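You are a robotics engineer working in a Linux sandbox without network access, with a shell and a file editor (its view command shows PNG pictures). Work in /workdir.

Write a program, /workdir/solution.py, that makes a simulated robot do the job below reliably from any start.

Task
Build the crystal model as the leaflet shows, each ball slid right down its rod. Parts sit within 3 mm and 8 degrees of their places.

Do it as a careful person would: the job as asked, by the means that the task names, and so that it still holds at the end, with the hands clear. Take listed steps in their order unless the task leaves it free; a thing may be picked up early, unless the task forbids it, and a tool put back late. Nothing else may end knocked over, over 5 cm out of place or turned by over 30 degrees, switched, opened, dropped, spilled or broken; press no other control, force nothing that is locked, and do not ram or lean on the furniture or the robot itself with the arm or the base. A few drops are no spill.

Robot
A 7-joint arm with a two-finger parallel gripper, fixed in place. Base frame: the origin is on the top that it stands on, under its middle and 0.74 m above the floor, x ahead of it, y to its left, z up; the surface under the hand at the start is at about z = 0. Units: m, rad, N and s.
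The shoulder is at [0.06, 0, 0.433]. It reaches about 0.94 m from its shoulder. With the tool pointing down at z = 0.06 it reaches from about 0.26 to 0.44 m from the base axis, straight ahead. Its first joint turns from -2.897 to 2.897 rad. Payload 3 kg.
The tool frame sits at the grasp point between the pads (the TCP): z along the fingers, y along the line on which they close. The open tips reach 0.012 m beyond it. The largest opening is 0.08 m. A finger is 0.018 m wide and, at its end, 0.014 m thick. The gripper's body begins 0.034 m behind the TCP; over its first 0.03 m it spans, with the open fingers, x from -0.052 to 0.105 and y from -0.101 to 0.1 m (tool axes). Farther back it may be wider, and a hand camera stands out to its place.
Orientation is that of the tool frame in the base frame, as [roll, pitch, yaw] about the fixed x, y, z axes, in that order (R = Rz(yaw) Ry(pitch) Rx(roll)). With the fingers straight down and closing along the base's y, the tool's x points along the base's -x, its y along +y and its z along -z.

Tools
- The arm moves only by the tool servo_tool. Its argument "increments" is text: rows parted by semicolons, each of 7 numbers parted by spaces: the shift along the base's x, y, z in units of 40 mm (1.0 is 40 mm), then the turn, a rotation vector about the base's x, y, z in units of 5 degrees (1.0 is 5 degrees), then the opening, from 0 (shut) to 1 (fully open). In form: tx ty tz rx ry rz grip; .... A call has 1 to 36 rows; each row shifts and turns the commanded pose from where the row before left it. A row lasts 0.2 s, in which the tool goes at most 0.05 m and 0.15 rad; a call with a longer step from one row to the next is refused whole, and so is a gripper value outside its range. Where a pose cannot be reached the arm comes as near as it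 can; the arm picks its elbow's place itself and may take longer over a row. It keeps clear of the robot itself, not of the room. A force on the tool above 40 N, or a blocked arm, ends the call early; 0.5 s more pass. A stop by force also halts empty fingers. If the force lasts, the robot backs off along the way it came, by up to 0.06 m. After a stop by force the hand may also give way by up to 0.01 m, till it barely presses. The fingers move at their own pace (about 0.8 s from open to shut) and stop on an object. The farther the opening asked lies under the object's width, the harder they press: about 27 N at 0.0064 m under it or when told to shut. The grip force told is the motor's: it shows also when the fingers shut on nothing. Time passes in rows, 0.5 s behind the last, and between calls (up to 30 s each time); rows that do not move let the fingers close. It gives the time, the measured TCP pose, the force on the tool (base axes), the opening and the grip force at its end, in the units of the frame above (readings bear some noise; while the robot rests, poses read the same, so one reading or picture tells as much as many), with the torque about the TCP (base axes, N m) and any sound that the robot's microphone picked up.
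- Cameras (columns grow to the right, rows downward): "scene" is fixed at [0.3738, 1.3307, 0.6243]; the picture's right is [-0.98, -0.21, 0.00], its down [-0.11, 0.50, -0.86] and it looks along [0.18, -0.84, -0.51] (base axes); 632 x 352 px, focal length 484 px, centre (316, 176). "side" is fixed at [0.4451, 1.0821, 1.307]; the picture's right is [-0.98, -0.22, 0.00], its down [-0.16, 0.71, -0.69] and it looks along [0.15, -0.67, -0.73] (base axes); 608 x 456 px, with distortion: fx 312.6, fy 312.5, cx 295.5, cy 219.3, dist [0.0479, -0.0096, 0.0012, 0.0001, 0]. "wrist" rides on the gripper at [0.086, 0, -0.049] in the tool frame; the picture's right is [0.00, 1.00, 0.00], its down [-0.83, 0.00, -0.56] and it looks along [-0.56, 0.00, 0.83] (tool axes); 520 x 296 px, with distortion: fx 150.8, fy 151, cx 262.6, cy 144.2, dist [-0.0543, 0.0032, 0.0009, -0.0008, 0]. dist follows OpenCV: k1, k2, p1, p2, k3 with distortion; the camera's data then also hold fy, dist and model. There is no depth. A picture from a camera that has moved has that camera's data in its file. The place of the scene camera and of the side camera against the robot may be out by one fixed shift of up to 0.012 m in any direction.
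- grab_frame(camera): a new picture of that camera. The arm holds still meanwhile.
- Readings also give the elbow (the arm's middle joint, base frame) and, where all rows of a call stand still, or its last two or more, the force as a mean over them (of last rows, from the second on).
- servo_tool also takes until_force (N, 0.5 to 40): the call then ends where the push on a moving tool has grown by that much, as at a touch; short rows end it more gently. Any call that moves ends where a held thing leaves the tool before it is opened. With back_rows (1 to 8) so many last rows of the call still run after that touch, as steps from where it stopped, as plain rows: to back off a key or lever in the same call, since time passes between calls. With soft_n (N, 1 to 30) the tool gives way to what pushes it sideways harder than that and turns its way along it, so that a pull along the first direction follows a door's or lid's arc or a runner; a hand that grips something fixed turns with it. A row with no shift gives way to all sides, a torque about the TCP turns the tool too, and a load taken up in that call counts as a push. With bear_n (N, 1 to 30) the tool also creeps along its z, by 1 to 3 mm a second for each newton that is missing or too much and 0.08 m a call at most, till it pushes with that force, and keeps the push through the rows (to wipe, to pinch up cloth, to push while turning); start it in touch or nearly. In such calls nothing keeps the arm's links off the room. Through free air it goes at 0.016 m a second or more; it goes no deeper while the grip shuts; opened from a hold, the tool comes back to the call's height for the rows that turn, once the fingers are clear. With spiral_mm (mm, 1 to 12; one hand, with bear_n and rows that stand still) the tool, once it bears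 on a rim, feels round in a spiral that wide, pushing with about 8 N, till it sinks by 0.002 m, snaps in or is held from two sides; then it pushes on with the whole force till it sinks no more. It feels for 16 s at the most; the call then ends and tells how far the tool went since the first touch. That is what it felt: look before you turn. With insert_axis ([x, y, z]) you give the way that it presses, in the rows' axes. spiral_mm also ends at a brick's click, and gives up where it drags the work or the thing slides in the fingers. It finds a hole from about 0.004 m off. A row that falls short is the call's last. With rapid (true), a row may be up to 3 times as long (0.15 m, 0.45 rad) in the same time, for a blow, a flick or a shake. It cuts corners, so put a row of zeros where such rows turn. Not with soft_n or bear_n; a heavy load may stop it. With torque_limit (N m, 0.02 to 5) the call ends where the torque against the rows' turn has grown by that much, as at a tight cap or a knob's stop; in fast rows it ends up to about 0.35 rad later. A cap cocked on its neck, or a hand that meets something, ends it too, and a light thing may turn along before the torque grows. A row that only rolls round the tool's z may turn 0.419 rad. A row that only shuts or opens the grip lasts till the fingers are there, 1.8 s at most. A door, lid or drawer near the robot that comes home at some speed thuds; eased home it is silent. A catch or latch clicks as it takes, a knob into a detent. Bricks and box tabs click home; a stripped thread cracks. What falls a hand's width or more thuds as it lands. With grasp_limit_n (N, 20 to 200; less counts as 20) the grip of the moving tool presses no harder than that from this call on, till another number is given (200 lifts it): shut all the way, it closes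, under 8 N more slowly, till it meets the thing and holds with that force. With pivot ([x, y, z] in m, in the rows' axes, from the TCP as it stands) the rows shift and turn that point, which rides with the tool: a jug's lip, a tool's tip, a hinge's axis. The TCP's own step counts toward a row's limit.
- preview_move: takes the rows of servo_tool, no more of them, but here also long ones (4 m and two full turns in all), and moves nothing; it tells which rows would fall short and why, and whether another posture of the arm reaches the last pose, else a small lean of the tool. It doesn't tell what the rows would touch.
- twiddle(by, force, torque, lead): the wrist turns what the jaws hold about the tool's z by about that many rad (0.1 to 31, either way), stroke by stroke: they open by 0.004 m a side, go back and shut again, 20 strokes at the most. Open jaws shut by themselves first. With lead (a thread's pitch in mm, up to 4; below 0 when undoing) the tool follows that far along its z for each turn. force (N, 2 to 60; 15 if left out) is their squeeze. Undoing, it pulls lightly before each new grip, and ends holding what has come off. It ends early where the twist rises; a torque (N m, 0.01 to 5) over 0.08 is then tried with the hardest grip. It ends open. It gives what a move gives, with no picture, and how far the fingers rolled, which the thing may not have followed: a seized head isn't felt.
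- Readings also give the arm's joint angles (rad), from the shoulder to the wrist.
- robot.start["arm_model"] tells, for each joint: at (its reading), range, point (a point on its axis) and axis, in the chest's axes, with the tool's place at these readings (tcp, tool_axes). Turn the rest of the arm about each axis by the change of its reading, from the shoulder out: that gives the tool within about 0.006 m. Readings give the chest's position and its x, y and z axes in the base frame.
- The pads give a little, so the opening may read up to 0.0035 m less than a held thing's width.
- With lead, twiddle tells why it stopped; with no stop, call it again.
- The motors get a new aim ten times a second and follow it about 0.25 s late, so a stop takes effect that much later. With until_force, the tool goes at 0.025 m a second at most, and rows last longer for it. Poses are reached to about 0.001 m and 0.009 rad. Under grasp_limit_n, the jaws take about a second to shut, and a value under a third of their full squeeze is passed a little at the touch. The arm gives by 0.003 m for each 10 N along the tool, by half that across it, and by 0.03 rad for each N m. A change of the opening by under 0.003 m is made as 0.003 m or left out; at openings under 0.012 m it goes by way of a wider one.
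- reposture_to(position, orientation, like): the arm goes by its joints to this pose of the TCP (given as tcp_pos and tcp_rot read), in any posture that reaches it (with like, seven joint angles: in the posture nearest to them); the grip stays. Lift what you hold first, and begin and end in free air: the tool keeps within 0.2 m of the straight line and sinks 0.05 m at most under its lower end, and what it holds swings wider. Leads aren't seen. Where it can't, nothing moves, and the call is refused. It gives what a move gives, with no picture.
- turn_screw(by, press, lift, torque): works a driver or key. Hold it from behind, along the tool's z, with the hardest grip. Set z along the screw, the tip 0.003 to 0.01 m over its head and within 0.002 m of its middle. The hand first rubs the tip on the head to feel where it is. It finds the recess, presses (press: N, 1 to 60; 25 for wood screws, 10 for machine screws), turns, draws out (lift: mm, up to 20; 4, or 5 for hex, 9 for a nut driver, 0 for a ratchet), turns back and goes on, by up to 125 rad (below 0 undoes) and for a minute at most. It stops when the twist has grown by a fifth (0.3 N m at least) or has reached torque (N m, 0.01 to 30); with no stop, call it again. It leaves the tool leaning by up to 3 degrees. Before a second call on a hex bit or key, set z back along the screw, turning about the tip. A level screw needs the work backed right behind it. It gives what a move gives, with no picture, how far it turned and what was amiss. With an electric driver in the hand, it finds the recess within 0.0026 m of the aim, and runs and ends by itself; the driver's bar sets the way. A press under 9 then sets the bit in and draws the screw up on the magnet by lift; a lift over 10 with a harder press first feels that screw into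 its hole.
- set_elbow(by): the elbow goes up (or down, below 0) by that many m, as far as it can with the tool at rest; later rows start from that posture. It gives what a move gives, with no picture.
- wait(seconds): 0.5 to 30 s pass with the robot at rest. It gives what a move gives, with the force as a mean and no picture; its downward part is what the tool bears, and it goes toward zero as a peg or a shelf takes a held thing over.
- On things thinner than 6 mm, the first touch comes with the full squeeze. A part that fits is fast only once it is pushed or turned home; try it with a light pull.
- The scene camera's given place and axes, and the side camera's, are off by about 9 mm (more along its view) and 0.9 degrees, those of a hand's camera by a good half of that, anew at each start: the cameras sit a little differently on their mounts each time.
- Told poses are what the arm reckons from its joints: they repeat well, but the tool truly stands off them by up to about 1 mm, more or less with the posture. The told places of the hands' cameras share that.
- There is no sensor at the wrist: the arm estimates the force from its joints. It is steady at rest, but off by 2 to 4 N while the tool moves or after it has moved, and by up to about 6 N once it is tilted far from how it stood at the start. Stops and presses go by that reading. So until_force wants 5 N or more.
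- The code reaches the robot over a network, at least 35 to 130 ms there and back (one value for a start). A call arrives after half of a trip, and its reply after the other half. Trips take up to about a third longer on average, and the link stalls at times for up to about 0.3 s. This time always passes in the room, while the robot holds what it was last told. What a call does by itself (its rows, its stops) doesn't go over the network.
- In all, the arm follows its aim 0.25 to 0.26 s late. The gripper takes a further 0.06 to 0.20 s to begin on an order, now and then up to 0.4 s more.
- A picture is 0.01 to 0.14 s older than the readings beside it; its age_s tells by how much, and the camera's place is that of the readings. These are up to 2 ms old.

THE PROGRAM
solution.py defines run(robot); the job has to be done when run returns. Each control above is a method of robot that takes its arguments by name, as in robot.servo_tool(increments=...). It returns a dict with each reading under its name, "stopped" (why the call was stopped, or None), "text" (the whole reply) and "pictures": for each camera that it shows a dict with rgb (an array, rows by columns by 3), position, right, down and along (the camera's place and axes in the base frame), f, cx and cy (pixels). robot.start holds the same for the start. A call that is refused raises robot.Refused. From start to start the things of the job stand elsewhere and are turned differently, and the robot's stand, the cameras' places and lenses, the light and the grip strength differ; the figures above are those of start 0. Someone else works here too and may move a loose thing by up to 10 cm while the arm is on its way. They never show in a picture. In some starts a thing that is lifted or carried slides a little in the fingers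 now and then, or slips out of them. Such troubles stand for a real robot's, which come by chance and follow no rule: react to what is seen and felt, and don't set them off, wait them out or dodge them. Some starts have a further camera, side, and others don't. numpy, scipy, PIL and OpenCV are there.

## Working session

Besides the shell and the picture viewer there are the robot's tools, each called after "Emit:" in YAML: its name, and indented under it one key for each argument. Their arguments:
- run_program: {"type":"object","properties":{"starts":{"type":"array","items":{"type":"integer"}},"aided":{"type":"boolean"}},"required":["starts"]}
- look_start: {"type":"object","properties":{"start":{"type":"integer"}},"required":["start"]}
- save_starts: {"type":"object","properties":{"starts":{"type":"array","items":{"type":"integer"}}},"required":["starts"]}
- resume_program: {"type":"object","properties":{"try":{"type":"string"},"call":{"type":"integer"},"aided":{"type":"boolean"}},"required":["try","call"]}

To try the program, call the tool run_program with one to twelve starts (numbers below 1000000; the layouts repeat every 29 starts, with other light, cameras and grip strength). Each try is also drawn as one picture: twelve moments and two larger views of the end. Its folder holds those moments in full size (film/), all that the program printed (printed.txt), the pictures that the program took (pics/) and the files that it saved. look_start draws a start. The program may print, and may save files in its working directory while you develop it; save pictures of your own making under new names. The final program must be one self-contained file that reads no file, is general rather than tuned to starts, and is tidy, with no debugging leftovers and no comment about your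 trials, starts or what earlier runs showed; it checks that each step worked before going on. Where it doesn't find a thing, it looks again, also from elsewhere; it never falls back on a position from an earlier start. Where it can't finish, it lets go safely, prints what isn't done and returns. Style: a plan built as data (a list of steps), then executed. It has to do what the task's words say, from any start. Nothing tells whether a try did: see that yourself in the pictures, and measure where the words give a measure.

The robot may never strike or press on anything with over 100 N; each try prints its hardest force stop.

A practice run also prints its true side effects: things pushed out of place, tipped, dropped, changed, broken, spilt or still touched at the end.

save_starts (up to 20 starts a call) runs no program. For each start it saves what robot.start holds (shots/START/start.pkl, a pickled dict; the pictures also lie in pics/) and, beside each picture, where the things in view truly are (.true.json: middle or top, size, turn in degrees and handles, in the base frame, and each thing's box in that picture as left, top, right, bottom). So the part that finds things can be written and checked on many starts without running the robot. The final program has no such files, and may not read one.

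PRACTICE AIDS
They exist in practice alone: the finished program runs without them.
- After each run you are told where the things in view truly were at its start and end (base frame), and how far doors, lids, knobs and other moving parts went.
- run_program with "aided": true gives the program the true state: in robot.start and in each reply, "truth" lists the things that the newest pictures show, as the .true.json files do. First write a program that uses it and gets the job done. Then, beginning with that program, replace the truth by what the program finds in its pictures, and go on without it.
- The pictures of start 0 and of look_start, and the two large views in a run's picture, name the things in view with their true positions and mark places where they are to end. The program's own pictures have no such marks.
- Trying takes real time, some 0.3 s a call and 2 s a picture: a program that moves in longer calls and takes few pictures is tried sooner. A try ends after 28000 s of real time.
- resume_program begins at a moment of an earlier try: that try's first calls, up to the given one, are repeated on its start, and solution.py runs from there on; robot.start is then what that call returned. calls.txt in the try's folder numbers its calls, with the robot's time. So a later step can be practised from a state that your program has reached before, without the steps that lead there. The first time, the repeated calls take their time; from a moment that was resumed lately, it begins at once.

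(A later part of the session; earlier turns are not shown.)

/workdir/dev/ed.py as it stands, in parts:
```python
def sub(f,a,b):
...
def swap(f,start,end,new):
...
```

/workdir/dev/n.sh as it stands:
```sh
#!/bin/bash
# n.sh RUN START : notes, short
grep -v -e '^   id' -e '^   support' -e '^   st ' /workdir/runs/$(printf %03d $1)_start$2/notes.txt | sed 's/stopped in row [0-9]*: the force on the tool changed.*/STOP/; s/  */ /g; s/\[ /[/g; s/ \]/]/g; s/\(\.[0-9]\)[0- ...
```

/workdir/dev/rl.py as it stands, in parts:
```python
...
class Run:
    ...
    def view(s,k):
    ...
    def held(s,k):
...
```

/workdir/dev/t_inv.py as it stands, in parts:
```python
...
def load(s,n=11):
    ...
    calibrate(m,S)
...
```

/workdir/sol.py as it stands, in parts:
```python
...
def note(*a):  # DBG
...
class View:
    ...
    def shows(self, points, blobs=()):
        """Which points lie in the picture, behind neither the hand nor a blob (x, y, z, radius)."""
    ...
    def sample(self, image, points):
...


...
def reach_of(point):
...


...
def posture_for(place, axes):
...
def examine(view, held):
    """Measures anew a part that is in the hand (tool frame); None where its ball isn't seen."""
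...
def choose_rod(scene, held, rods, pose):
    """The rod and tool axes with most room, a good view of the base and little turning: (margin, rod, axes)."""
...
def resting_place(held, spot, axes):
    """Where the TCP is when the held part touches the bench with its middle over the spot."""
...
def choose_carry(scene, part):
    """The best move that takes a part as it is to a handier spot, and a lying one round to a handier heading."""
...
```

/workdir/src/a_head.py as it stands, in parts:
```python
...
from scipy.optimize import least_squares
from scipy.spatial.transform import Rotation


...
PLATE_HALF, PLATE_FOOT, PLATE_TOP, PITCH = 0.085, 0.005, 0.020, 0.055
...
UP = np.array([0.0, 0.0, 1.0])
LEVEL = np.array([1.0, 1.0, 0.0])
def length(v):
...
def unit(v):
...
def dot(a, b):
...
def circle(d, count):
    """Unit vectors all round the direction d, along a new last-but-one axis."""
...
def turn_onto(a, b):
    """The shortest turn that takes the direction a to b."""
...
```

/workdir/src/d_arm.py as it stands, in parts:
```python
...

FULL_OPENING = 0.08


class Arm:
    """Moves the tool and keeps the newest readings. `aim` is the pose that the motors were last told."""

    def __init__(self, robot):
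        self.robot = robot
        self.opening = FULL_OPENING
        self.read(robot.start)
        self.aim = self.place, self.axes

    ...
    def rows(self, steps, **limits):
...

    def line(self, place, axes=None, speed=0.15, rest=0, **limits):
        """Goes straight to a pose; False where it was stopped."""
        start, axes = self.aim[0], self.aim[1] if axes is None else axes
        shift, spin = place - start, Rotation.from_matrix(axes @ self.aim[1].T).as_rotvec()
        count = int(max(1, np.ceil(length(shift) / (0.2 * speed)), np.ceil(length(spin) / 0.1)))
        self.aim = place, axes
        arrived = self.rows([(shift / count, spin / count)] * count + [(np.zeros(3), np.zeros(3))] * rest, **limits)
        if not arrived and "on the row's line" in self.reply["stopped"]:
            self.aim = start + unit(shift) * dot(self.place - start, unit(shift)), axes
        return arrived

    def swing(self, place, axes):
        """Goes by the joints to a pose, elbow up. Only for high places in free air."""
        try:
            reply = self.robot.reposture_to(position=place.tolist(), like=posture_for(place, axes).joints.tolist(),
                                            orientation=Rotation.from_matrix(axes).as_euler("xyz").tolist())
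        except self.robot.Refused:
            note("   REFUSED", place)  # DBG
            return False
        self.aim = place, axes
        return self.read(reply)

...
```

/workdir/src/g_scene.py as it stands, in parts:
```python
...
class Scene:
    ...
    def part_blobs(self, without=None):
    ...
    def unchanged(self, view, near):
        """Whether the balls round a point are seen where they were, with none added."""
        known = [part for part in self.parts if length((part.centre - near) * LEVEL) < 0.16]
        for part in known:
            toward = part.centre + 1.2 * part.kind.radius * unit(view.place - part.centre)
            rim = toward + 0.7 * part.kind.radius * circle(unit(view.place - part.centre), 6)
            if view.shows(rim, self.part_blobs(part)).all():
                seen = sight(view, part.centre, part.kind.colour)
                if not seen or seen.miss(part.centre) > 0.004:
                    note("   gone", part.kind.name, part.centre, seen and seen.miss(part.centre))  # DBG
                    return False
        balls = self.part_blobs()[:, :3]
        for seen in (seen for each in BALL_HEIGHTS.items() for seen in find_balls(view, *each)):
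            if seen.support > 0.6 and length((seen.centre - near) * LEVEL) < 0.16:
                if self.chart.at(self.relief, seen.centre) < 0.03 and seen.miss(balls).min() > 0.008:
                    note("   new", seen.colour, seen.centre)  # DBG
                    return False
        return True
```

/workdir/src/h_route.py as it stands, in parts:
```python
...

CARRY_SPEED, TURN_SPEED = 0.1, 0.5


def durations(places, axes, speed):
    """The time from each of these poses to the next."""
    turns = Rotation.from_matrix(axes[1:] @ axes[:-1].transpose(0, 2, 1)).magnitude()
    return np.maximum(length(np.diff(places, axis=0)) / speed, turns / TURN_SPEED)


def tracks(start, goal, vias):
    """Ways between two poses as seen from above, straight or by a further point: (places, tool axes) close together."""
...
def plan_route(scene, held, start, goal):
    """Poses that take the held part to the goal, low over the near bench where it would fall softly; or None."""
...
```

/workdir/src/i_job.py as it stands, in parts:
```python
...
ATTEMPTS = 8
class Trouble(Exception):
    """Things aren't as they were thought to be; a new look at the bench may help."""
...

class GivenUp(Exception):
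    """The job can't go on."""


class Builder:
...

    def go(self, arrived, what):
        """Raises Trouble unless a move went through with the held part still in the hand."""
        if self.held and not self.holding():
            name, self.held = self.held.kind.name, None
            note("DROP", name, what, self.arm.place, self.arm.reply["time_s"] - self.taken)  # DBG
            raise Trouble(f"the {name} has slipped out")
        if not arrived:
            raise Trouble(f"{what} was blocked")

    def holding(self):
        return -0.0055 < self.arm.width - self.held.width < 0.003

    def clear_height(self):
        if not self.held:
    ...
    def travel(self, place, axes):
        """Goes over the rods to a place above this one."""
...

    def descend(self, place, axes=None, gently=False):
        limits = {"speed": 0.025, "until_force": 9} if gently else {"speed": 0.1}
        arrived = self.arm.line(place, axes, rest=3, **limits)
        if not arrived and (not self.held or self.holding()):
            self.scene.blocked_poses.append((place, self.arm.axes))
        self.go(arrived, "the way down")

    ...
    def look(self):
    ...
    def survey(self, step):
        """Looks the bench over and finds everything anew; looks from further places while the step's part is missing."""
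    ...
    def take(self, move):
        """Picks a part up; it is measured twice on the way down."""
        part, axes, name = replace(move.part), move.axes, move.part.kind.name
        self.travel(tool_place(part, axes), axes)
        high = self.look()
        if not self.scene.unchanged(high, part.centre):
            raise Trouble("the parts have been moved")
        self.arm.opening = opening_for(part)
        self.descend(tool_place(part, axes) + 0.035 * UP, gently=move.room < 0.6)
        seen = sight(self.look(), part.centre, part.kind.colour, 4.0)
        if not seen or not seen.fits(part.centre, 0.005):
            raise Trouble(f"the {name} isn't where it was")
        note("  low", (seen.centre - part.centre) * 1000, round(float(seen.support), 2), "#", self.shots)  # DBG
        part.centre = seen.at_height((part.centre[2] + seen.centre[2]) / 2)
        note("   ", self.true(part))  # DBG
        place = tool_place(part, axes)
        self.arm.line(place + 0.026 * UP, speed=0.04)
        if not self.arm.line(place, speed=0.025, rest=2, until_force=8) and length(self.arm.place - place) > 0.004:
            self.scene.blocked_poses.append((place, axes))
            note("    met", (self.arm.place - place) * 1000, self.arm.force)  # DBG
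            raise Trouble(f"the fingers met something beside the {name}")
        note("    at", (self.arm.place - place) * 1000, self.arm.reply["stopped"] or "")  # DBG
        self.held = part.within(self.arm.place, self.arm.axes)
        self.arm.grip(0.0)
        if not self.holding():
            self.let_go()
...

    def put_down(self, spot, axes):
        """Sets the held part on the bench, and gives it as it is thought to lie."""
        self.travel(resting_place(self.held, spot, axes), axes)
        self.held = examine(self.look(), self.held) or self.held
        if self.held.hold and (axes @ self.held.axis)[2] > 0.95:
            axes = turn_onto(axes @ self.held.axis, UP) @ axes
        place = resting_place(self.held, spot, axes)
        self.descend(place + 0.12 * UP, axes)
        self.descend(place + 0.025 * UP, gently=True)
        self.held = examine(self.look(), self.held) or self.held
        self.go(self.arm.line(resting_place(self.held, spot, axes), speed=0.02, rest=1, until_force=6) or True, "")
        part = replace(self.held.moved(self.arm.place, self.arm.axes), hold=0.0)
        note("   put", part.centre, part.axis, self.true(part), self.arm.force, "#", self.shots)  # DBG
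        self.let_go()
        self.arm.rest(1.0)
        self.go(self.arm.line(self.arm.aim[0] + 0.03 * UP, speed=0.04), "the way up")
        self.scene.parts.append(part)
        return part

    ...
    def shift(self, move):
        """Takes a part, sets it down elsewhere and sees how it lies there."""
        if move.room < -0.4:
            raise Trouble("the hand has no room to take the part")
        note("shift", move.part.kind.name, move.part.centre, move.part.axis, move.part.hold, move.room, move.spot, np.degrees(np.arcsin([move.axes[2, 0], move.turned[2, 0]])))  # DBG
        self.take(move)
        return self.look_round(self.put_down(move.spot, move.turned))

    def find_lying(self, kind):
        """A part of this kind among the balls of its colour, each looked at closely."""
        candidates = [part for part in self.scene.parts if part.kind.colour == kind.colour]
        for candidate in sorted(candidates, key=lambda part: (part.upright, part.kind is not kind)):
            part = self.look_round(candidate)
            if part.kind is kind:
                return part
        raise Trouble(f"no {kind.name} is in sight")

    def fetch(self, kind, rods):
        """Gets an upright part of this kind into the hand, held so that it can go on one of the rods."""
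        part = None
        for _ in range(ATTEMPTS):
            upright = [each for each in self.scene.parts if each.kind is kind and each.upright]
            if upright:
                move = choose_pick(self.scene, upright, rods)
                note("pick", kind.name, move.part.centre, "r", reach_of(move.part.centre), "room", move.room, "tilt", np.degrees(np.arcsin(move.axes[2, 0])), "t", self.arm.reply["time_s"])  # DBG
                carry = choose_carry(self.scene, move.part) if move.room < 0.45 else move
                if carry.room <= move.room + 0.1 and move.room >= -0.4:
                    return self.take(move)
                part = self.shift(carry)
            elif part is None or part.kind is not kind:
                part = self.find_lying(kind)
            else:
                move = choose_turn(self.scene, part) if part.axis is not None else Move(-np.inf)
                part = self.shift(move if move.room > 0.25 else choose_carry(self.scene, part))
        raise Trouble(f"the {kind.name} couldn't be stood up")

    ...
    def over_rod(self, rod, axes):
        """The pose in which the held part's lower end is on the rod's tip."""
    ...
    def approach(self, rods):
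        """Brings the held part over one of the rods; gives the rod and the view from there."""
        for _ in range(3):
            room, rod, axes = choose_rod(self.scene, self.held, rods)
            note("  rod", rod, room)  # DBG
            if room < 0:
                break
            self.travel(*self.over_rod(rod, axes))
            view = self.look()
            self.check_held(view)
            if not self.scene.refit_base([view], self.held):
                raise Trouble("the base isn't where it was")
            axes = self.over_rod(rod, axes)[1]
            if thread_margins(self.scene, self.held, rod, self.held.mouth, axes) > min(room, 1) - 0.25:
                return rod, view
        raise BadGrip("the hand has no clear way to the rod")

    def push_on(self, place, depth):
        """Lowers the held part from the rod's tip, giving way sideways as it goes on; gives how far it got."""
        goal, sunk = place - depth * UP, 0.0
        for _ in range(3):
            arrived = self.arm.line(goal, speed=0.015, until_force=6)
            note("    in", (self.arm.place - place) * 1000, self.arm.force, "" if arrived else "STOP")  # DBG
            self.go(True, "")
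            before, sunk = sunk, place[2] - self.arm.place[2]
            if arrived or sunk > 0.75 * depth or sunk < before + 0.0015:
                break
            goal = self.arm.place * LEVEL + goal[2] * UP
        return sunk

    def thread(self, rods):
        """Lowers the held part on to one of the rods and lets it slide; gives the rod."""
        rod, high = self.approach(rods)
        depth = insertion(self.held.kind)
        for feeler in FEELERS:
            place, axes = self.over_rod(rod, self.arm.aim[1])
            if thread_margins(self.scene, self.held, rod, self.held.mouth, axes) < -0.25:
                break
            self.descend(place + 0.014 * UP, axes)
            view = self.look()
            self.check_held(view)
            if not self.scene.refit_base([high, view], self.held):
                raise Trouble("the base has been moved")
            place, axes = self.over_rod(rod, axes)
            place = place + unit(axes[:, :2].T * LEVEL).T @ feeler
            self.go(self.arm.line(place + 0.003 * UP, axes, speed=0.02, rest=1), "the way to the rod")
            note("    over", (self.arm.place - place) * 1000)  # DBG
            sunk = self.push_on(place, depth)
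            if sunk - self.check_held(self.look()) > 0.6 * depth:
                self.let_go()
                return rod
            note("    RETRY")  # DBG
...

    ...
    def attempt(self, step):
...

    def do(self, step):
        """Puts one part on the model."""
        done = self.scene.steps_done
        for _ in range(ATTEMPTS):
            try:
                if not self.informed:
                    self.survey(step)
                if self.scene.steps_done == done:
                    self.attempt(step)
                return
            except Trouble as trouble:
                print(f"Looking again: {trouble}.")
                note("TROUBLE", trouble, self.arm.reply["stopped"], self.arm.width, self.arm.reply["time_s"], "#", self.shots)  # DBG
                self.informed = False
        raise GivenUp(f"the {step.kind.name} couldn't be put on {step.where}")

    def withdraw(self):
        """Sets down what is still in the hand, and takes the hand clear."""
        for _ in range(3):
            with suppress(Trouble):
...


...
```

View /tmp/a.png

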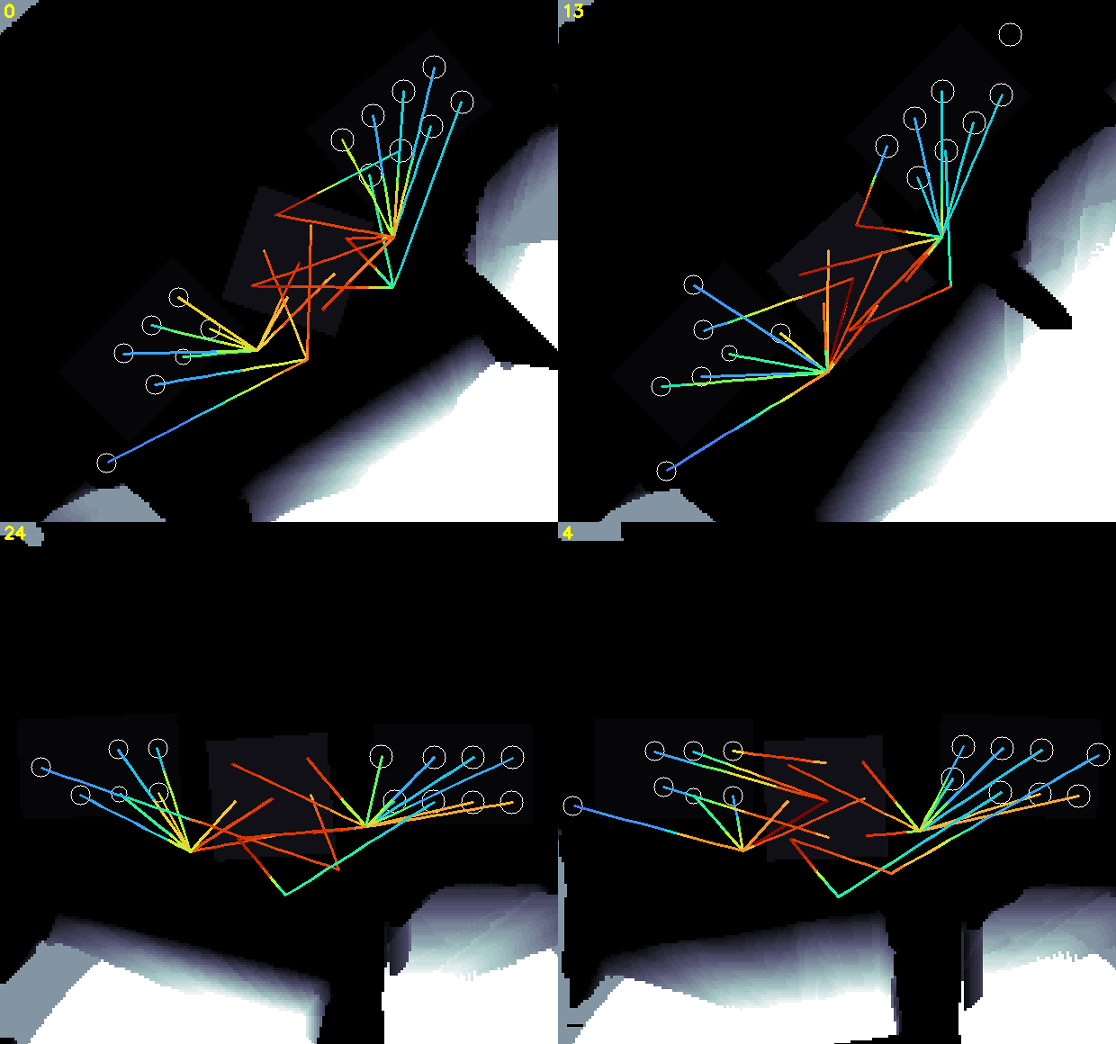

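```bash
cd /workdir && python - <<'EOF'
import sys;sys.path.insert(0,'dev')
from ed import *
sub('h_route.py','''CARRY_SPEED, TURN_SPEED = 0.1, 0.5


def durations(places, axes, speed):
    """The time from each of these poses to the next."""
    turns = Rotation.from_matrix(axes[1:] @ axes[:-1].transpose(0, 2, 1)).magnitude()
    return np.maximum(length(np.diff(places, axis=0)) / speed, turns / TURN_SPEED)


''','')
swap('d_arm.py','FULL_OPENING = 0.08','class Arm:','''FULL_OPENING, ROW_TIME = 0.08, 0.2
CARRY_SPEED, TURN_SPEED = 0.1, 0.5


def durations(places, axes, speed):
    """The time from each of these poses to the next."""
    turns = Rotation.from_matrix(axes[1:] @ axes[:-1].transpose(0, 2, 1)).magnitude()
    return np.maximum(length(np.diff(places, axis=0)) / speed, turns / TURN_SPEED)


''')
swap('d_arm.py','    def line(self','    def swing(','''    def follow(self, places, axes, speed, rest=0, **limits):
        """Goes through these poses at an even pace, and then stays for `rest` rows; False where it was stopped."""
        places, axes = np.array([self.aim[0], *places]), np.array([self.aim[1], *axes])
        times = np.r_[0, np.cumsum(durations(places, axes, speed) + 1e-6)]
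        ticks = np.r_[np.linspace(0, times[-1], int(times[-1] / ROW_TIME + 0.99) + 2 * (times[-1] < 0.002) + 1),
                      np.full(rest, times[-1])]
        shifts = np.diff([np.interp(ticks, times, column) for column in places.T]).T
        turns = Slerp(times, Rotation.from_matrix(axes))(ticks)
        self.aim = places[-1], axes[-1]
        return self.rows(zip(shifts, (turns[1:] * turns[:-1].inv()).as_rotvec()), **limits)

    def line(self, place, axes=None, speed=0.15, rest=0, **limits):
        """Goes straight to a pose; False where it was stopped."""
        start, axes = self.aim[0], self.aim[1] if axes is None else axes
        arrived = self.follow([place], [axes], speed, rest, **limits)
        if not arrived and "on the row's line" in self.reply["stopped"]:
            self.aim = start + unit(place - start) * dot(self.place - start, unit(place - start)), axes
        return arrived

''')
sub('d_arm.py','''np.r_[np.linspace(0, times[-1], int(times[-1] / ROW_TIME + 0.99) + 2 * (times[-1] < 0.002) + 1),
                      np.full(rest, times[-1])]''','''np.r_[np.linspace(0, times[-1], int(times[-1] / ROW_TIME) + 2), np.full(rest, times[-1])]''')
sub('a_head.py','import Rotation\n','import Rotation, Slerp\n')

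sub('i_job.py','''    def descend(self, place''','''    def carry(self, place, axes):
        """Takes the held part to a pose: by a low way where there is one, else over the rods."""
        route = plan_route(self.scene, self.held, self.arm.aim, (place, axes))
        if route:
            self.go(self.arm.follow(*route, CARRY_SPEED, rest=2), "the way across")
        else:
            self.travel(place, axes)
            self.descend(place, axes)
        note("   route", route and round(durations(*route, 0.1).sum(), 1), route and route[0][:, 2].max(), "off", (self.arm.place - place) * 1000, "joints", np.round(np.array(self.arm.reply.get("joint angles", np.zeros(7))) - posture_for(place, axes).joints, 2), "t", self.arm.reply["time_s"] - self.taken)  # DBG

    def descend(self, place''')
swap('i_job.py','    def put_down(self','        self.held = examine(self.look(), self.held) or self.held\n        self.go(','''    def put_down(self, spot, axes):
        """Sets the held part on the bench, and gives it as it is thought to lie."""
        self.carry(resting_place(self.held, spot, axes) + (0.025 + self.held.kind.above * self.held.kind.stemmed) * UP, axes)
        if self.held.kind.stemmed:
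            self.held = examine(self.look(), self.held) or self.held
            if self.held.hold and (axes @ self.held.axis)[2] > 0.95:
                axes = turn_onto(axes @ self.held.axis, UP) @ axes
            self.descend(resting_place(self.held, spot, axes) + 0.025 * UP, axes, gently=True)
''')
sub('i_job.py','''        self.go(self.arm.line(resting_place(self.held, spot, axes), speed=0.02, rest=1, until_force=6) or True, "")
''','''        self.arm.line(resting_place(self.held, spot, axes), speed=0.02, rest=1, until_force=6)
        self.check_grip()
''')
sub('i_job.py','''            self.go(True, "")
''','''            self.check_grip()
''')
swap('i_job.py','    def go(self','    def holding(','''    def go(self, arrived, what):
        """Raises Trouble unless a move went through with the held part still in the hand."""
        self.check_grip()
        if not arrived:
            raise Trouble(f"{what} was blocked")

    def check_grip(self):
        if self.held and not self.holding():
            name, self.held = self.held.kind.name, None
            note("DROP", name, self.arm.place, "r", reach_of(self.arm.place), "base", length((self.arm.place - self.scene.base_place) * LEVEL))  # DBG
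            raise Trouble(f"the {name} has slipped out")

''')
sub('i_job.py','choose_rod(self.scene, self.held, rods)','choose_rod(self.scene, self.held, rods, self.arm.aim)')
sub('i_job.py','''            self.travel(*self.over_rod(rod, axes))
''','''            place, axes = self.over_rod(rod, axes)
            self.carry(place + 0.035 * UP, axes)
''')
sub('i_job.py','''                carry = choose_carry(self.scene, move.part) if move.room < 0.45 else move
                if carry.room <= move.room + 0.1 and move.room >= -0.4:
''','''                carry = choose_carry(self.scene, move.part) if move.room < 0.45 and part is None else move
                if carry.room <= move.room + 0.1 * (move.room > 0.1):
''')
sub('i_job.py','''        if move.room < -0.4:
            raise Trouble("the hand has no room to take the part")
''','')
sub('i_job.py','''        part, axes, name = replace(move.part), move.axes, move.part.kind.name
''','''        if move.room < -0.6:
            raise Stuck("the hand has no room to take the part")
        part, axes, name = replace(move.part), move.axes, move.part.kind.name
''')
sub('i_job.py','''        note("shift", move.part.kind.name''','''        if move.part: note("shift", move.part.kind.name''')
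sub('i_job.py','''        self.arm.line(place + 0.026 * UP, speed=0.04)
''','''        self.go(self.arm.line(place + 0.026 * UP, speed=0.025, until_force=9), "the way down")
''')
sub('i_job.py','raise Trouble(f"no {kind.name} is in sight")','raise Stuck(f"no {kind.name} is in sight")')
sub('i_job.py','''class GivenUp(''','''class Stuck(Trouble):
    """No part can be got at, as far as the last look at the bench showed."""


class GivenUp(''')
swap('i_job.py','    def do(self, step):','    def withdraw(','''    def do(self, step):
        """Puts one part on the model."""
        done, troubles = self.scene.steps_done, []
        while len(troubles) < ATTEMPTS and sum(isinstance(trouble, Stuck) for trouble in troubles) < 3:
            try:
                if not self.informed:
                    self.survey(step)
                if self.scene.steps_done == done:
                    self.attempt(step)
                return
            except Trouble as trouble:
                print(f"Trouble: {trouble}.")
                note("TROUBLE", trouble, self.arm.reply["stopped"], self.arm.width, self.arm.reply["time_s"], "#", self.shots)  # DBG
                troubles.append(trouble)
                self.informed = False
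        raise GivenUp(f"the {step.kind.name} couldn't be put on {step.where}")

''')
sub('g_scene.py','''        """Whether the balls round a point are seen where they were, with none added."""
''','''        """Whether the base and the balls round a point are seen where they were, with none added."""
        rim = self.base_place + (0.073 * np.clip(1.5 * circle(UP, 32), -1, 1) + PLATE_TOP * UP) @ self.base_axes.T
        shades = view.sample(view.shade, rim)[view.shows(rim, self.part_blobs())]
        if len(shades) > 12: note("   plate", len(shades), np.ptp(np.percentile(shades, [20, 80])))  # DBG
        if len(shades) > 12 and np.ptp(np.percentile(shades, [20, 80])) > 1.3:
            return False
''')
EOF
grep -n "joint" -o runs/018_start0/printed.txt | head -2; python - <<'EOF'
import pickle;st=pickle.load(open('/workdir/shots/0/start.pkl','rb'));print(list(st))
EOF
./build.sh; python dev/smoke.py 18:0 16; cat /tmp/sm/notes.txt | grep -v '^   \(id\|ss\|st\|support\)' | cut -c1-200
```

```text
['stopped', 'text', 'time_s', 'tcp_pos', 'tcp_rot', 'contact_force', 'moment', 'gripper_width', 'gripper_force', 'joint angles', 'elbow', 'chest position', 'chest axes', 'pictures', 'arm_model']
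work 1.197 [1.0442325783673767, 0.3323866481587461]
work 0.688 [1.0500084312333366, 0.3941354064681516]
   base [-0.7302 -2.053  -0.2206] 0.795
survey [-0.0015  0.0001  0.009   0.002  -0.0043 -0.0075] [ 0.0013 -0.0006 -0.0036] lllltrrrprrprpp 2 # 13
pick red ball [0.5052 0.5937 0.0216] r 0.742 room 1.103 tilt 15.000 t 0.000Traceback (most recent call last):
  File "/workdir/dev/smoke.py", line 25, in <module>
    try: runpy.run_path('/workdir/solution.py')['run'](R())
         ~~~~~~~~~~~~~~~~~~~~~~~~~~~~~~~~~~~~~~~~~~~~~^^^^^
  File "/workdir/solution.py", line 1859, in run
    builder.do(step)
    ~~~~~~~~~~^^^^^^
  File "/workdir/solution.py", line 1837, in do
    self.attempt(step)
    ~~~~~~~~~~~~^^^^^^
  File "/workdir/solution.py", line 1819, in attempt
    self.fetch(step.kind, rods)
    ~~~~~~~~~~^^^^^^^^^^^^^^^^^
  File "/workdir/solution.py", line 1726, in fetch
    return self.take(move)
           ~~~~~~~~~^^^^^^
  File "/workdir/solution.py", line 1635, in take
    high = self.look()
  File "/workdir/solution.py", line 1531, in look
    reply = self.robot.grab_frame(camera="wrist")
  File "/workdir/dev/smoke.py", line 23, in grab_frame
    return dict(pictures={'wrist':pic(F[s.k])})
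                                      ~^^^^^
IndexError: list index out of range
```

Emit:
run_program:
  starts: [24,14,0,4]
  aided: true

```text
start 24: the program ran to its end; ended at 3376 s after 2112 calls; force stops 0; side effects: none; picture: runs/019_start24/film.png
truly, at the start (base frame, m): crystal model base middle [0.705, 0.091, 0.088], turned -86.0 degrees; long-stemmed green ball middle [0.699, -0.264, 0.063], turned 90.0 degrees; plain green ball middle [0.765, -0.264, 0.025], turned 90.0 degrees; long-stemmed green ball middle [0.699, -0.206, 0.063], turned 90.0 degrees; plain green ball middle [0.765, -0.206, 0.025], turned 90.0 degrees; long-stemmed green ball middle [0.7, -0.148, 0.063], turned 90.0 degrees; plain green ball middle [0.766, -0.148, 0.025], turned 90.0 degrees; long-stemmed green ball middle [0.7, -0.09, 0.063], turned 90.0 degrees; plain green ball middle [0.768, -0.07, 0.025], turned -148.0 degrees; red ball middle [0.713, 0.26, 0.021], turned 92.0 degrees; red ball middle [0.71, 0.376, 0.021], turned 92.0 degrees; red ball middle [0.652, 0.519, 0.014], turned -102.0 degrees; red ball middle [0.779, 0.261, 0.021], turned 92.0 degrees; red ball middle [0.778, 0.319, 0.021], turned 92.0 degrees; red ball middle [0.752, 0.434, 0.021], turned -173.0 degrees; two-stemmed blue ball middle [0.712, 0.318, 0.05], turned 92.0 degrees
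truly, at the end (base frame, m): crystal model base middle [0.705, 0.091, 0.088], turned -86.0 degrees; long-stemmed green ball middle [0.699, -0.264, 0.063], turned 90.0 degrees; plain green ball middle [0.765, -0.264, 0.025], turned 90.0 degrees; long-stemmed green ball middle [0.699, -0.206, 0.063], turned 90.0 degrees; plain green ball middle [0.765, -0.206, 0.025], turned 90.0 degrees; long-stemmed green ball middle [0.7, -0.148, 0.063], turned 90.0 degrees; plain green ball middle [0.766, -0.148, 0.025], turned 90.0 degrees; long-stemmed green ball middle [0.7, -0.09, 0.063], turned 90.0 degrees; plain green ball middle [0.768, -0.07, 0.025], turned -148.0 degrees; red ball middle [0.65, 0.086, 0.093], turned 17.0 degrees; red ball middle [0.577, 0.181, 0.014], turned -119.0 degrees; red ball middle [0.613, 0.399, 0.014], turned -160.0 degrees; red ball middle [0.706, 0.092, 0.038], turned 80.0 degrees; red ball middle [0.705, 0.091, 0.147], turned 62.0 degrees; red ball middle [0.71, 0.036, 0.093], turned -57.0 degrees; two-stemmed blue ball middle [0.705, 0.091, 0.093], turned 97.0 degrees
Trouble: the red ball has slipped out.
Trouble: the way down was blocked.
Trouble: the way down was blocked.
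Trouble: the fingers met something beside the red ball.
Trouble: the red ball couldn't be stood up.
Trouble: the red ball couldn't be stood up.
Trouble: the red ball couldn't be stood up.
Trouble: the red ball couldn't be stood up.
Trouble: the red ball couldn't be stood up.
Stopped: the red ball couldn't be put on a short rod. Not done: 2 x red ball on a short rod; 4 x long-stemmed green ball on the foot of a corner rod; 4 x plain green ball on the top of a corner rod

start 14: the program ran to its end; ended at 595 s after 396 calls; force stops 0; side effects: none; picture: runs/019_start14/film.png
truly, at the start (base frame, m): crystal model base middle [0.474, 0.454, 0.088], turned -51.0 degrees; long-stemmed green ball middle [0.729, 0.26, 0.063], turned 132.0 degrees; plain green ball middle [0.79, 0.282, 0.025], turned -158.0 degrees; long-stemmed green ball middle [0.69, 0.303, 0.063], turned 132.0 degrees; plain green ball middle [0.739, 0.347, 0.025], turned 132.0 degrees; long-stemmed green ball middle [0.651, 0.346, 0.063], turned 132.0 degrees; long-stemmed green ball middle [0.612, 0.389, 0.063], turned 132.0 degrees; plain green ball middle [0.661, 0.433, 0.025], turned 132.0 degrees; red ball middle [0.364, 0.61, 0.021], turned 9.0 degrees; red ball middle [0.305, 0.699, 0.021], turned 135.0 degrees; red ball middle [0.169, 0.734, 0.013], turned -125.0 degrees; red ball middle [0.433, 0.664, 0.021], turned 135.0 degrees; red ball middle [0.392, 0.705, 0.021], turned 135.0 degrees; red ball middle [0.199, 0.788, 0.013], turned -135.0 degrees; two-stemmed blue ball middle [0.346, 0.658, 0.05], turned 135.0 degrees; crystal model leaflet middle [0.258, 0.333, 0.133], turned 126.0 degrees
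truly, at the end (base frame, m): crystal model base middle [0.474, 0.454, 0.088], turned -51.0 degrees; long-stemmed green ball middle [0.729, 0.26, 0.063], turned 132.0 degrees; plain green ball middle [0.79, 0.282, 0.025], turned -158.0 degrees; long-stemmed green ball middle [0.69, 0.303, 0.063], turned 132.0 degrees; plain green ball middle [0.739, 0.347, 0.025], turned 132.0 degrees; long-stemmed green ball middle [0.651, 0.346, 0.063], turned 132.0 degrees; plain green ball middle [0.7, 0.39, 0.025], turned 132.0 degrees; long-stemmed green ball middle [0.612, 0.389, 0.063], turned 132.0 degrees; plain green ball middle [0.661, 0.433, 0.025], turned 132.0 degrees; red ball middle [0.432, 0.419, 0.093], turned -4.0 degrees; red ball middle [0.44, 0.496, 0.093], turned 44.0 degrees; red ball middle [0.169, 0.734, 0.013], turned -125.0 degrees; red ball middle [0.474, 0.454, 0.038], turned 130.0 degrees; red ball middle [0.475, 0.454, 0.147], turned 125.0 degrees; red ball middle [0.51, 0.411, 0.093], turned -147.0 degrees; two-stemmed blue ball middle [0.475, 0.454, 0.093], turned 117.0 degrees
truly, parts that move: white sample mailer front wall turns from 90 (shut) to 0 (open) degrees: 0 at the start, 0 to 0 on the way, 0 at the end; white sample mailer back wall turns from 90 (shut) to 0 (open) degrees: -0 at the start, -0 to -0 on the way, -0 at the end
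Trouble: the way down was blocked.
Trouble: the hand has no room to take the part.
Trouble: the hand has no room to take the part.
Trouble: the hand has no room to take the part.
Stopped: the red ball couldn't be put on a short rod. Not done: 1 x red ball on a short rod; 4 x long-stemmed green ball on the foot of a corner rod; 4 x plain green ball on the top of a corner rod

start 0: the program ran to its end; ended at 1251 s after 756 calls; force stops 0; side effects: none; picture: runs/019_start0/film.png
truly, at the start (base frame, m): crystal model base middle [0.557, 0.416, 0.088], turned 162.0 degrees; long-stemmed green ball middle [0.795, 0.175, 0.063], turned 129.0 degrees; plain green ball middle [0.846, 0.216, 0.025], turned 129.0 degrees; long-stemmed green ball middle [0.758, 0.22, 0.063], turned 129.0 degrees; plain green ball middle [0.81, 0.262, 0.025], turned 129.0 degrees; long-stemmed green ball middle [0.722, 0.266, 0.063], turned 129.0 degrees; plain green ball middle [0.774, 0.307, 0.025], turned 129.0 degrees; long-stemmed green ball middle [0.686, 0.311, 0.063], turned 129.0 degrees; plain green ball middle [0.738, 0.352, 0.025], turned 129.0 degrees; red ball middle [0.457, 0.547, 0.021], turned 135.0 degrees; red ball middle [0.375, 0.629, 0.021], turned 135.0 degrees; red ball middle [0.259, 0.7, 0.013], turned 29.0 degrees; red ball middle [0.504, 0.593, 0.021], turned 135.0 degrees; red ball middle [0.463, 0.634, 0.021], turned 135.0 degrees; red ball middle [0.422, 0.675, 0.021], turned 135.0 degrees; two-stemmed blue ball middle [0.416, 0.588, 0.05], turned 135.0 degrees
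truly, at the end (base frame, m): crystal model base middle [0.557, 0.416, 0.088], turned 162.0 degrees; long-stemmed green ball middle [0.359, 0.537, 0.013], turned -24.0 degrees; plain green ball middle [0.846, 0.216, 0.025], turned 128.0 degrees; long-stemmed green ball middle [0.487, 0.381, 0.076], turned -170.0 degrees; plain green ball middle [0.81, 0.261, 0.025], turned 128.0 degrees; long-stemmed green ball middle [0.627, 0.451, 0.076], turned 128.0 degrees; plain green ball middle [0.774, 0.307, 0.025], turned 128.0 degrees; long-stemmed green ball middle [0.522, 0.486, 0.076], turned 134.0 degrees; plain green ball middle [0.738, 0.352, 0.025], turned 128.0 degrees; red ball middle [0.574, 0.469, 0.093], turned 72.0 degrees; red ball middle [0.609, 0.399, 0.093], turned -10.0 degrees; red ball middle [0.539, 0.364, 0.093], turned -106.0 degrees; red ball middle [0.504, 0.433, 0.093], turned 117.0 degrees; red ball middle [0.557, 0.417, 0.038], turned 121.0 degrees; red ball middle [0.557, 0.416, 0.147], turned 122.0 degrees; two-stemmed blue ball middle [0.557, 0.416, 0.093], turned 120.0 degrees
Trouble: the long-stemmed green ball isn't seen in the hand.
Trouble: no long-stemmed green ball is in sight.
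Trouble: no long-stemmed green ball is in sight.
Trouble: no long-stemmed green ball is in sight.
Stopped: the long-stemmed green ball couldn't be put on the foot of a corner rod. Not done: 1 x long-stemmed green ball on the foot of a corner rod; 4 x plain green ball on the top of a corner rod

start 4: the program ran to its end; ended at 1064 s after 695 calls; force stops 0; side effects: none; picture: runs/019_start4/film.png
truly, at the start (base frame, m): crystal model base middle [0.704, 0.074, 0.088], turned 93.0 degrees; long-stemmed green ball middle [0.71, -0.299, 0.063], turned 87.0 degrees; plain green ball middle [0.771, -0.329, 0.025], turned 73.0 degrees; long-stemmed green ball middle [0.713, -0.241, 0.063], turned 87.0 degrees; plain green ball middle [0.779, -0.244, 0.025], turned 87.0 degrees; long-stemmed green ball middle [0.715, -0.183, 0.063], turned 87.0 degrees; plain green ball middle [0.781, -0.186, 0.025], turned 87.0 degrees; long-stemmed green ball middle [0.735, -0.113, 0.063], turned 85.0 degrees; plain green ball middle [0.784, -0.128, 0.025], turned 87.0 degrees; red ball middle [0.71, 0.213, 0.021], turned 90.0 degrees; red ball middle [0.723, 0.315, 0.021], turned 81.0 degrees; red ball middle [0.695, 0.45, 0.013], turned -141.0 degrees; red ball middle [0.776, 0.213, 0.021], turned 90.0 degrees; red ball middle [0.776, 0.271, 0.021], turned 90.0 degrees; red ball middle [0.776, 0.329, 0.021], turned 90.0 degrees; two-stemmed blue ball middle [0.71, 0.271, 0.05], turned 90.0 degrees
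truly, at the end (base frame, m): crystal model base middle [0.704, 0.074, 0.088], turned 93.0 degrees; long-stemmed green ball middle [0.651, 0.016, 0.076], turned 112.0 degrees; plain green ball middle [0.647, 0.126, 0.148], turned -106.0 degrees; long-stemmed green ball middle [0.761, 0.022, 0.076], turned 144.0 degrees; plain green ball middle [0.761, 0.021, 0.148], turned 147.0 degrees; long-stemmed green ball middle [0.647, 0.126, 0.076], turned -39.0 degrees; plain green ball middle [0.652, 0.017, 0.148], turned 102.0 degrees; long-stemmed green ball middle [0.757, 0.131, 0.076], turned 101.0 degrees; plain green ball middle [0.757, 0.131, 0.148], turned 164.0 degrees; red ball middle [0.759, 0.077, 0.093], turned 135.0 degrees; red ball middle [0.649, 0.071, 0.093], turned 35.0 degrees; red ball middle [0.702, 0.129, 0.093], turned -41.0 degrees; red ball middle [0.707, 0.019, 0.093], turned 133.0 degrees; red ball middle [0.704, 0.074, 0.038], turned 74.0 degrees; red ball middle [0.704, 0.074, 0.147], turned 56.0 degrees; two-stemmed blue ball middle [0.704, 0.074, 0.093], turned 92.0 degrees
Trouble: the parts have been moved.
Trouble: the plain green ball has slipped out.
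Trouble: the way down was blocked.
Trouble: the fingers met something beside the plain green ball.
The model is built.
```

```bash
cd /workdir; for s in 24; do echo == $s; dev/n.sh 19 $s | grep -E '^(pick|shift|TROUBLE|DROP|survey|  *(route|inspect|put|met))' | cut -c1-200 | head -60; done
```

```text
== 24
survey [-0.0 -0.0 -0.0 0.0 0.0 -0.0] [-0.001 0.0 0.0] tllllrrrrpprppr? 2 # 13
pick red ball [0.7 0.2 0.0] r 0.766 room 1.079 tilt 10.000 t 41.500
 route 4.000 0.229 off [0.4 -0.4 0.617] joints [0.05 -0. -0.05 -0. 0.03 0. -0.02] t 6.700
pick two-stemmed blue ball [0.7 0.3 0.0] r 0.725 room 3.256 tilt 15.000 t 80.800
 route 4.200 0.280 off [-0.7 0.1 0.4] joints [0.08 -0. -0.09 0. 0.06 0.01 -0.04] t 6.800
pick red ball [0.7 0.3 0.0] r 0.786 room 1.018 tilt 15.000 t 106.700
 route 4.600 0.230 off [0.2 0.029 0.1] joints [0.24 0.01 -0.24 0.01 0.23 -0.02 -0.16] t 7.200
pick red ball [0.7 0.2 0.0] r 0.703 room 0.801 tilt 5.000 t 137.000
 route 4.000 0.210 off [0.3 -0.321 0.1] joints [0.33 0.03 -0.31 -0. 0.33 0. -0.22] t 7.000
pick red ball [0.7 0.3 0.0] r 0.751 room 0.798 tilt 5.000 t 164.100
DROP red ball [0.6 0.2 0.1] r 0.618 base 0.155
TROUBLE the red ball has slipped out stopped in row 14: the held thing left the tool; the commanded pose is now the measured one 0.000 181.300 # 39
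survey [-0.0 -0.0 -0.0 0.0 0.0 -0.0] [-0.001 0.0 -0.0] llllr?rppppr? 2 # 50
pick red ball [0.7 0.4 0.0] r 0.817 room 0.221 tilt 40.000 t 218.900
shift red ball [0.7 0.4 0.0] [0. 0. 1.] 0.000 0.394 [0.587 0.3 0.] [39. 39.]
 route 8.000 0.190 off [0.6 1.2 -0.1] joints [0.25 0.06 -0.4 -0.04 0.38 0.1 -0.15] t 11.300
 put [0.5 0.3 0.0] [0.002 -0.0 1.] true err [0.6 0.6 -26.1] tilt 0 [-1.3 1.3 -0.1] # 53
 inspect red ball [0.5 0.3 0.0] [0. 0. 1.] true err [0.6 0.3 0.8] tilt 0 # 58
pick red ball [0.5 0.3 0.0] r 0.610 room 0.605 tilt 40.000 t 302.400
 route 4.500 0.195 off [0.5 0.0 -0.1] joints [0.1 0.01 -0.13 -0.01 0.08 0.05 -0.04] t 7.700
 inspect red ball [0.5 0.1 0.0] [0.9 -0.1 0.037] true err [0.4 0.3 0.5] tilt 80 # 69
shift red ball [0.5 0.1 0.0] [0.9 -0.1 0.037] 0.000 1.004 [0.619 0.3 0.] [14. 14.]
TROUBLE the way down was blocked stopped in row 2: the arm was blocked; the commanded pose is now the measured one 0.040 383.400 # 71
survey [-0.0 -0.0 -0.0 0.0 0.0 -0.0] [-0.001 0.0 -0.0] llllpppr?pr? 2 # 82
 inspect red ball [0.6 0.5 0.0] [-0.7 0.608 0.0] true err [0.3 0.3 0.7] tilt 100 # 87
shift red ball [0.6 0.5 0.0] [-0.7 0.608 0.0] 0.000 -0.316 [0.587 0.3 0.] [-21. -21.]
TROUBLE the way down was blocked STOP
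survey [-0.0 -0.0 -0.0 0.0 0.0 -0.0] [-0.001 0.0 -0.0] llllpppr?r?p 2 # 99
 inspect red ball [0.5 0.1 0.0] [0.9 -0.1 0.037] true err [0.5 0.2 0.4] tilt 80 # 104
shift red ball [0.5 0.1 0.0] [0.9 -0.1 0.037] 0.000 1.004 [0.619 0.3 0.] [14. 14.]
 met [0.4 -0.2 17.6] [0.1 1.2 1.7]
TROUBLE the fingers met something beside the red ball stopped in row 3: the arm was blocked; the commanded pose is now the measured one 0.040 584.900 # 106
survey [-0.0 -0.0 -0.0 0.0 0.0 -0.0] [-0.001 0.0 -0.0] llllppr?ppr? 2 # 117
 inspect red ball [0.6 0.5 0.015] [-0.7 0.6 0.0] true err [0.2 0.2 1.] tilt 100 # 122
shift red ball [0.6 0.5 0.015] [-0.7 0.6 0.0] 0.000 -0.349 [0.555 0.3 0.] [49. 49.]
 route 4.200 0.120 off [-0.186 -1.0 1.7] joints [0.03 -0.01 -0.04 0. 0.03 0.01 -0.01] t 6.800
 put [0.5 0.3 0.0] [-0.977 -0.208 0.0] true err [0.4 0.6 -24.6] tilt 100 [-2.8 -0.8 -0.8] # 125
 inspect red ball [0.5 0.2 0.0] None true err [0.4 0.6 0.5] tilt 100 # 130
shift red ball [0.5 0.2 0.0] None 0.000 0.997 [0.587 0.3 0.] [-21. -21.]
 route 0.700 0.044 off [-0.2 -0.2 -0.123] joints [-0.04 -0. 0.05 0. -0.06 -0.01 0.04] t 3.300
 put [0.587 0.3 0.016] None true err [0. 1.3 -24.] tilt 100 [-1.8 0.4 0.9] # 133
 inspect red ball [0.5 0.3 0.0] [-0.808 -0.5 0.2] true err [-0.1 0.1 0.6] tilt 100 # 138
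shift red ball [0.5 0.3 0.0] [-0.808 -0.5 0.2] 0.000 1.002 [0.587 0.3 0.] [-16. -16.]
 route 1.800 0.044 off [-0.1 -0.2 0.1] joints [-0.01 -0. 0.01 0. -0.01 -0. 0.01] t 4.500
 put [0.5 0.3 0.0] [-0.9 0.2 0.2] true err [0.7 0.8 -24.8] tilt 100 [-1.3 0.2 -0.3] # 141
 inspect red ball [0.5 0.3 0.0] None true err [0.3 0.2 0.7] tilt 100 # 146
shift red ball [0.5 0.3 0.0] None 0.000 1.005 [0.587 0.2 0.] [14. 14.]
 route 0.700 0.045 off [0.2 0.1 0.5] joints [-0.03 -0. 0.03 0. -0.05 -0.01 0.03] t 3.200
 put [0.5 0.2 0.0] None true err [-0.2 -0.5 -24.7] tilt 100 [-0.4 0.6 0.7] # 149
 inspect red ball [0.5 0.2 0.0] [-0.772 0.6 0.1] true err [-0.3 0.5 0.5] tilt 100 # 154
shift red ball [0.5 0.2 0.0] [-0.772 0.6 0.1] 0.000 1.006 [0.619 0.4 0.] [-11. -11.]
 route 1.300 0.044 off [0.1 0.263 -0.3] joints [-0. 0. 0. -0. -0. 0. 0.] t 3.800
 put [0.6 0.4 0.0] [-0.5 0.8 0.1] true err [0.2 0.5 -24.2] tilt 100 [-1.3 0.4 -0.2] # 157
 inspect red ball [0.6 0.4 0.0] [-0.5 0.7 0.1] true err [-0.2 0.9 0.8] tilt 100 # 162
shift red ball [0.6 0.4 0.0] [-0.5 0.7 0.1] 0.000 1.007 [0.619 0.4 0.] [9. 9.]
 route 0.000 0.045 off [-0.0 -0.2 0.62] joints [-0.02 -0. 0.02 0. -0.03 -0. 0.02] t 2.600
 put [0.619 0.4 0.0] [-0.5 0.7 0.1] true err [1. 0.9 -25.4] tilt 100 [-0.7 1.3 0.8] # 165
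 inspect red ball [0.6 0.4 0.0] [-0.5 0.8 0.1] true err [-0.2 0.6 0.7] tilt 100 # 170
shift red ball [0.6 0.4 0.0] [-0.5 0.8 0.1] 0.000 1.007 [0.619 0.4 0.] [9. 9.]
 route 0.000 0.044 off [-0.4 -0.4 0.4] joints [-0.01 -0. 0. 0. -0. -0. 0.] t 2.600
```

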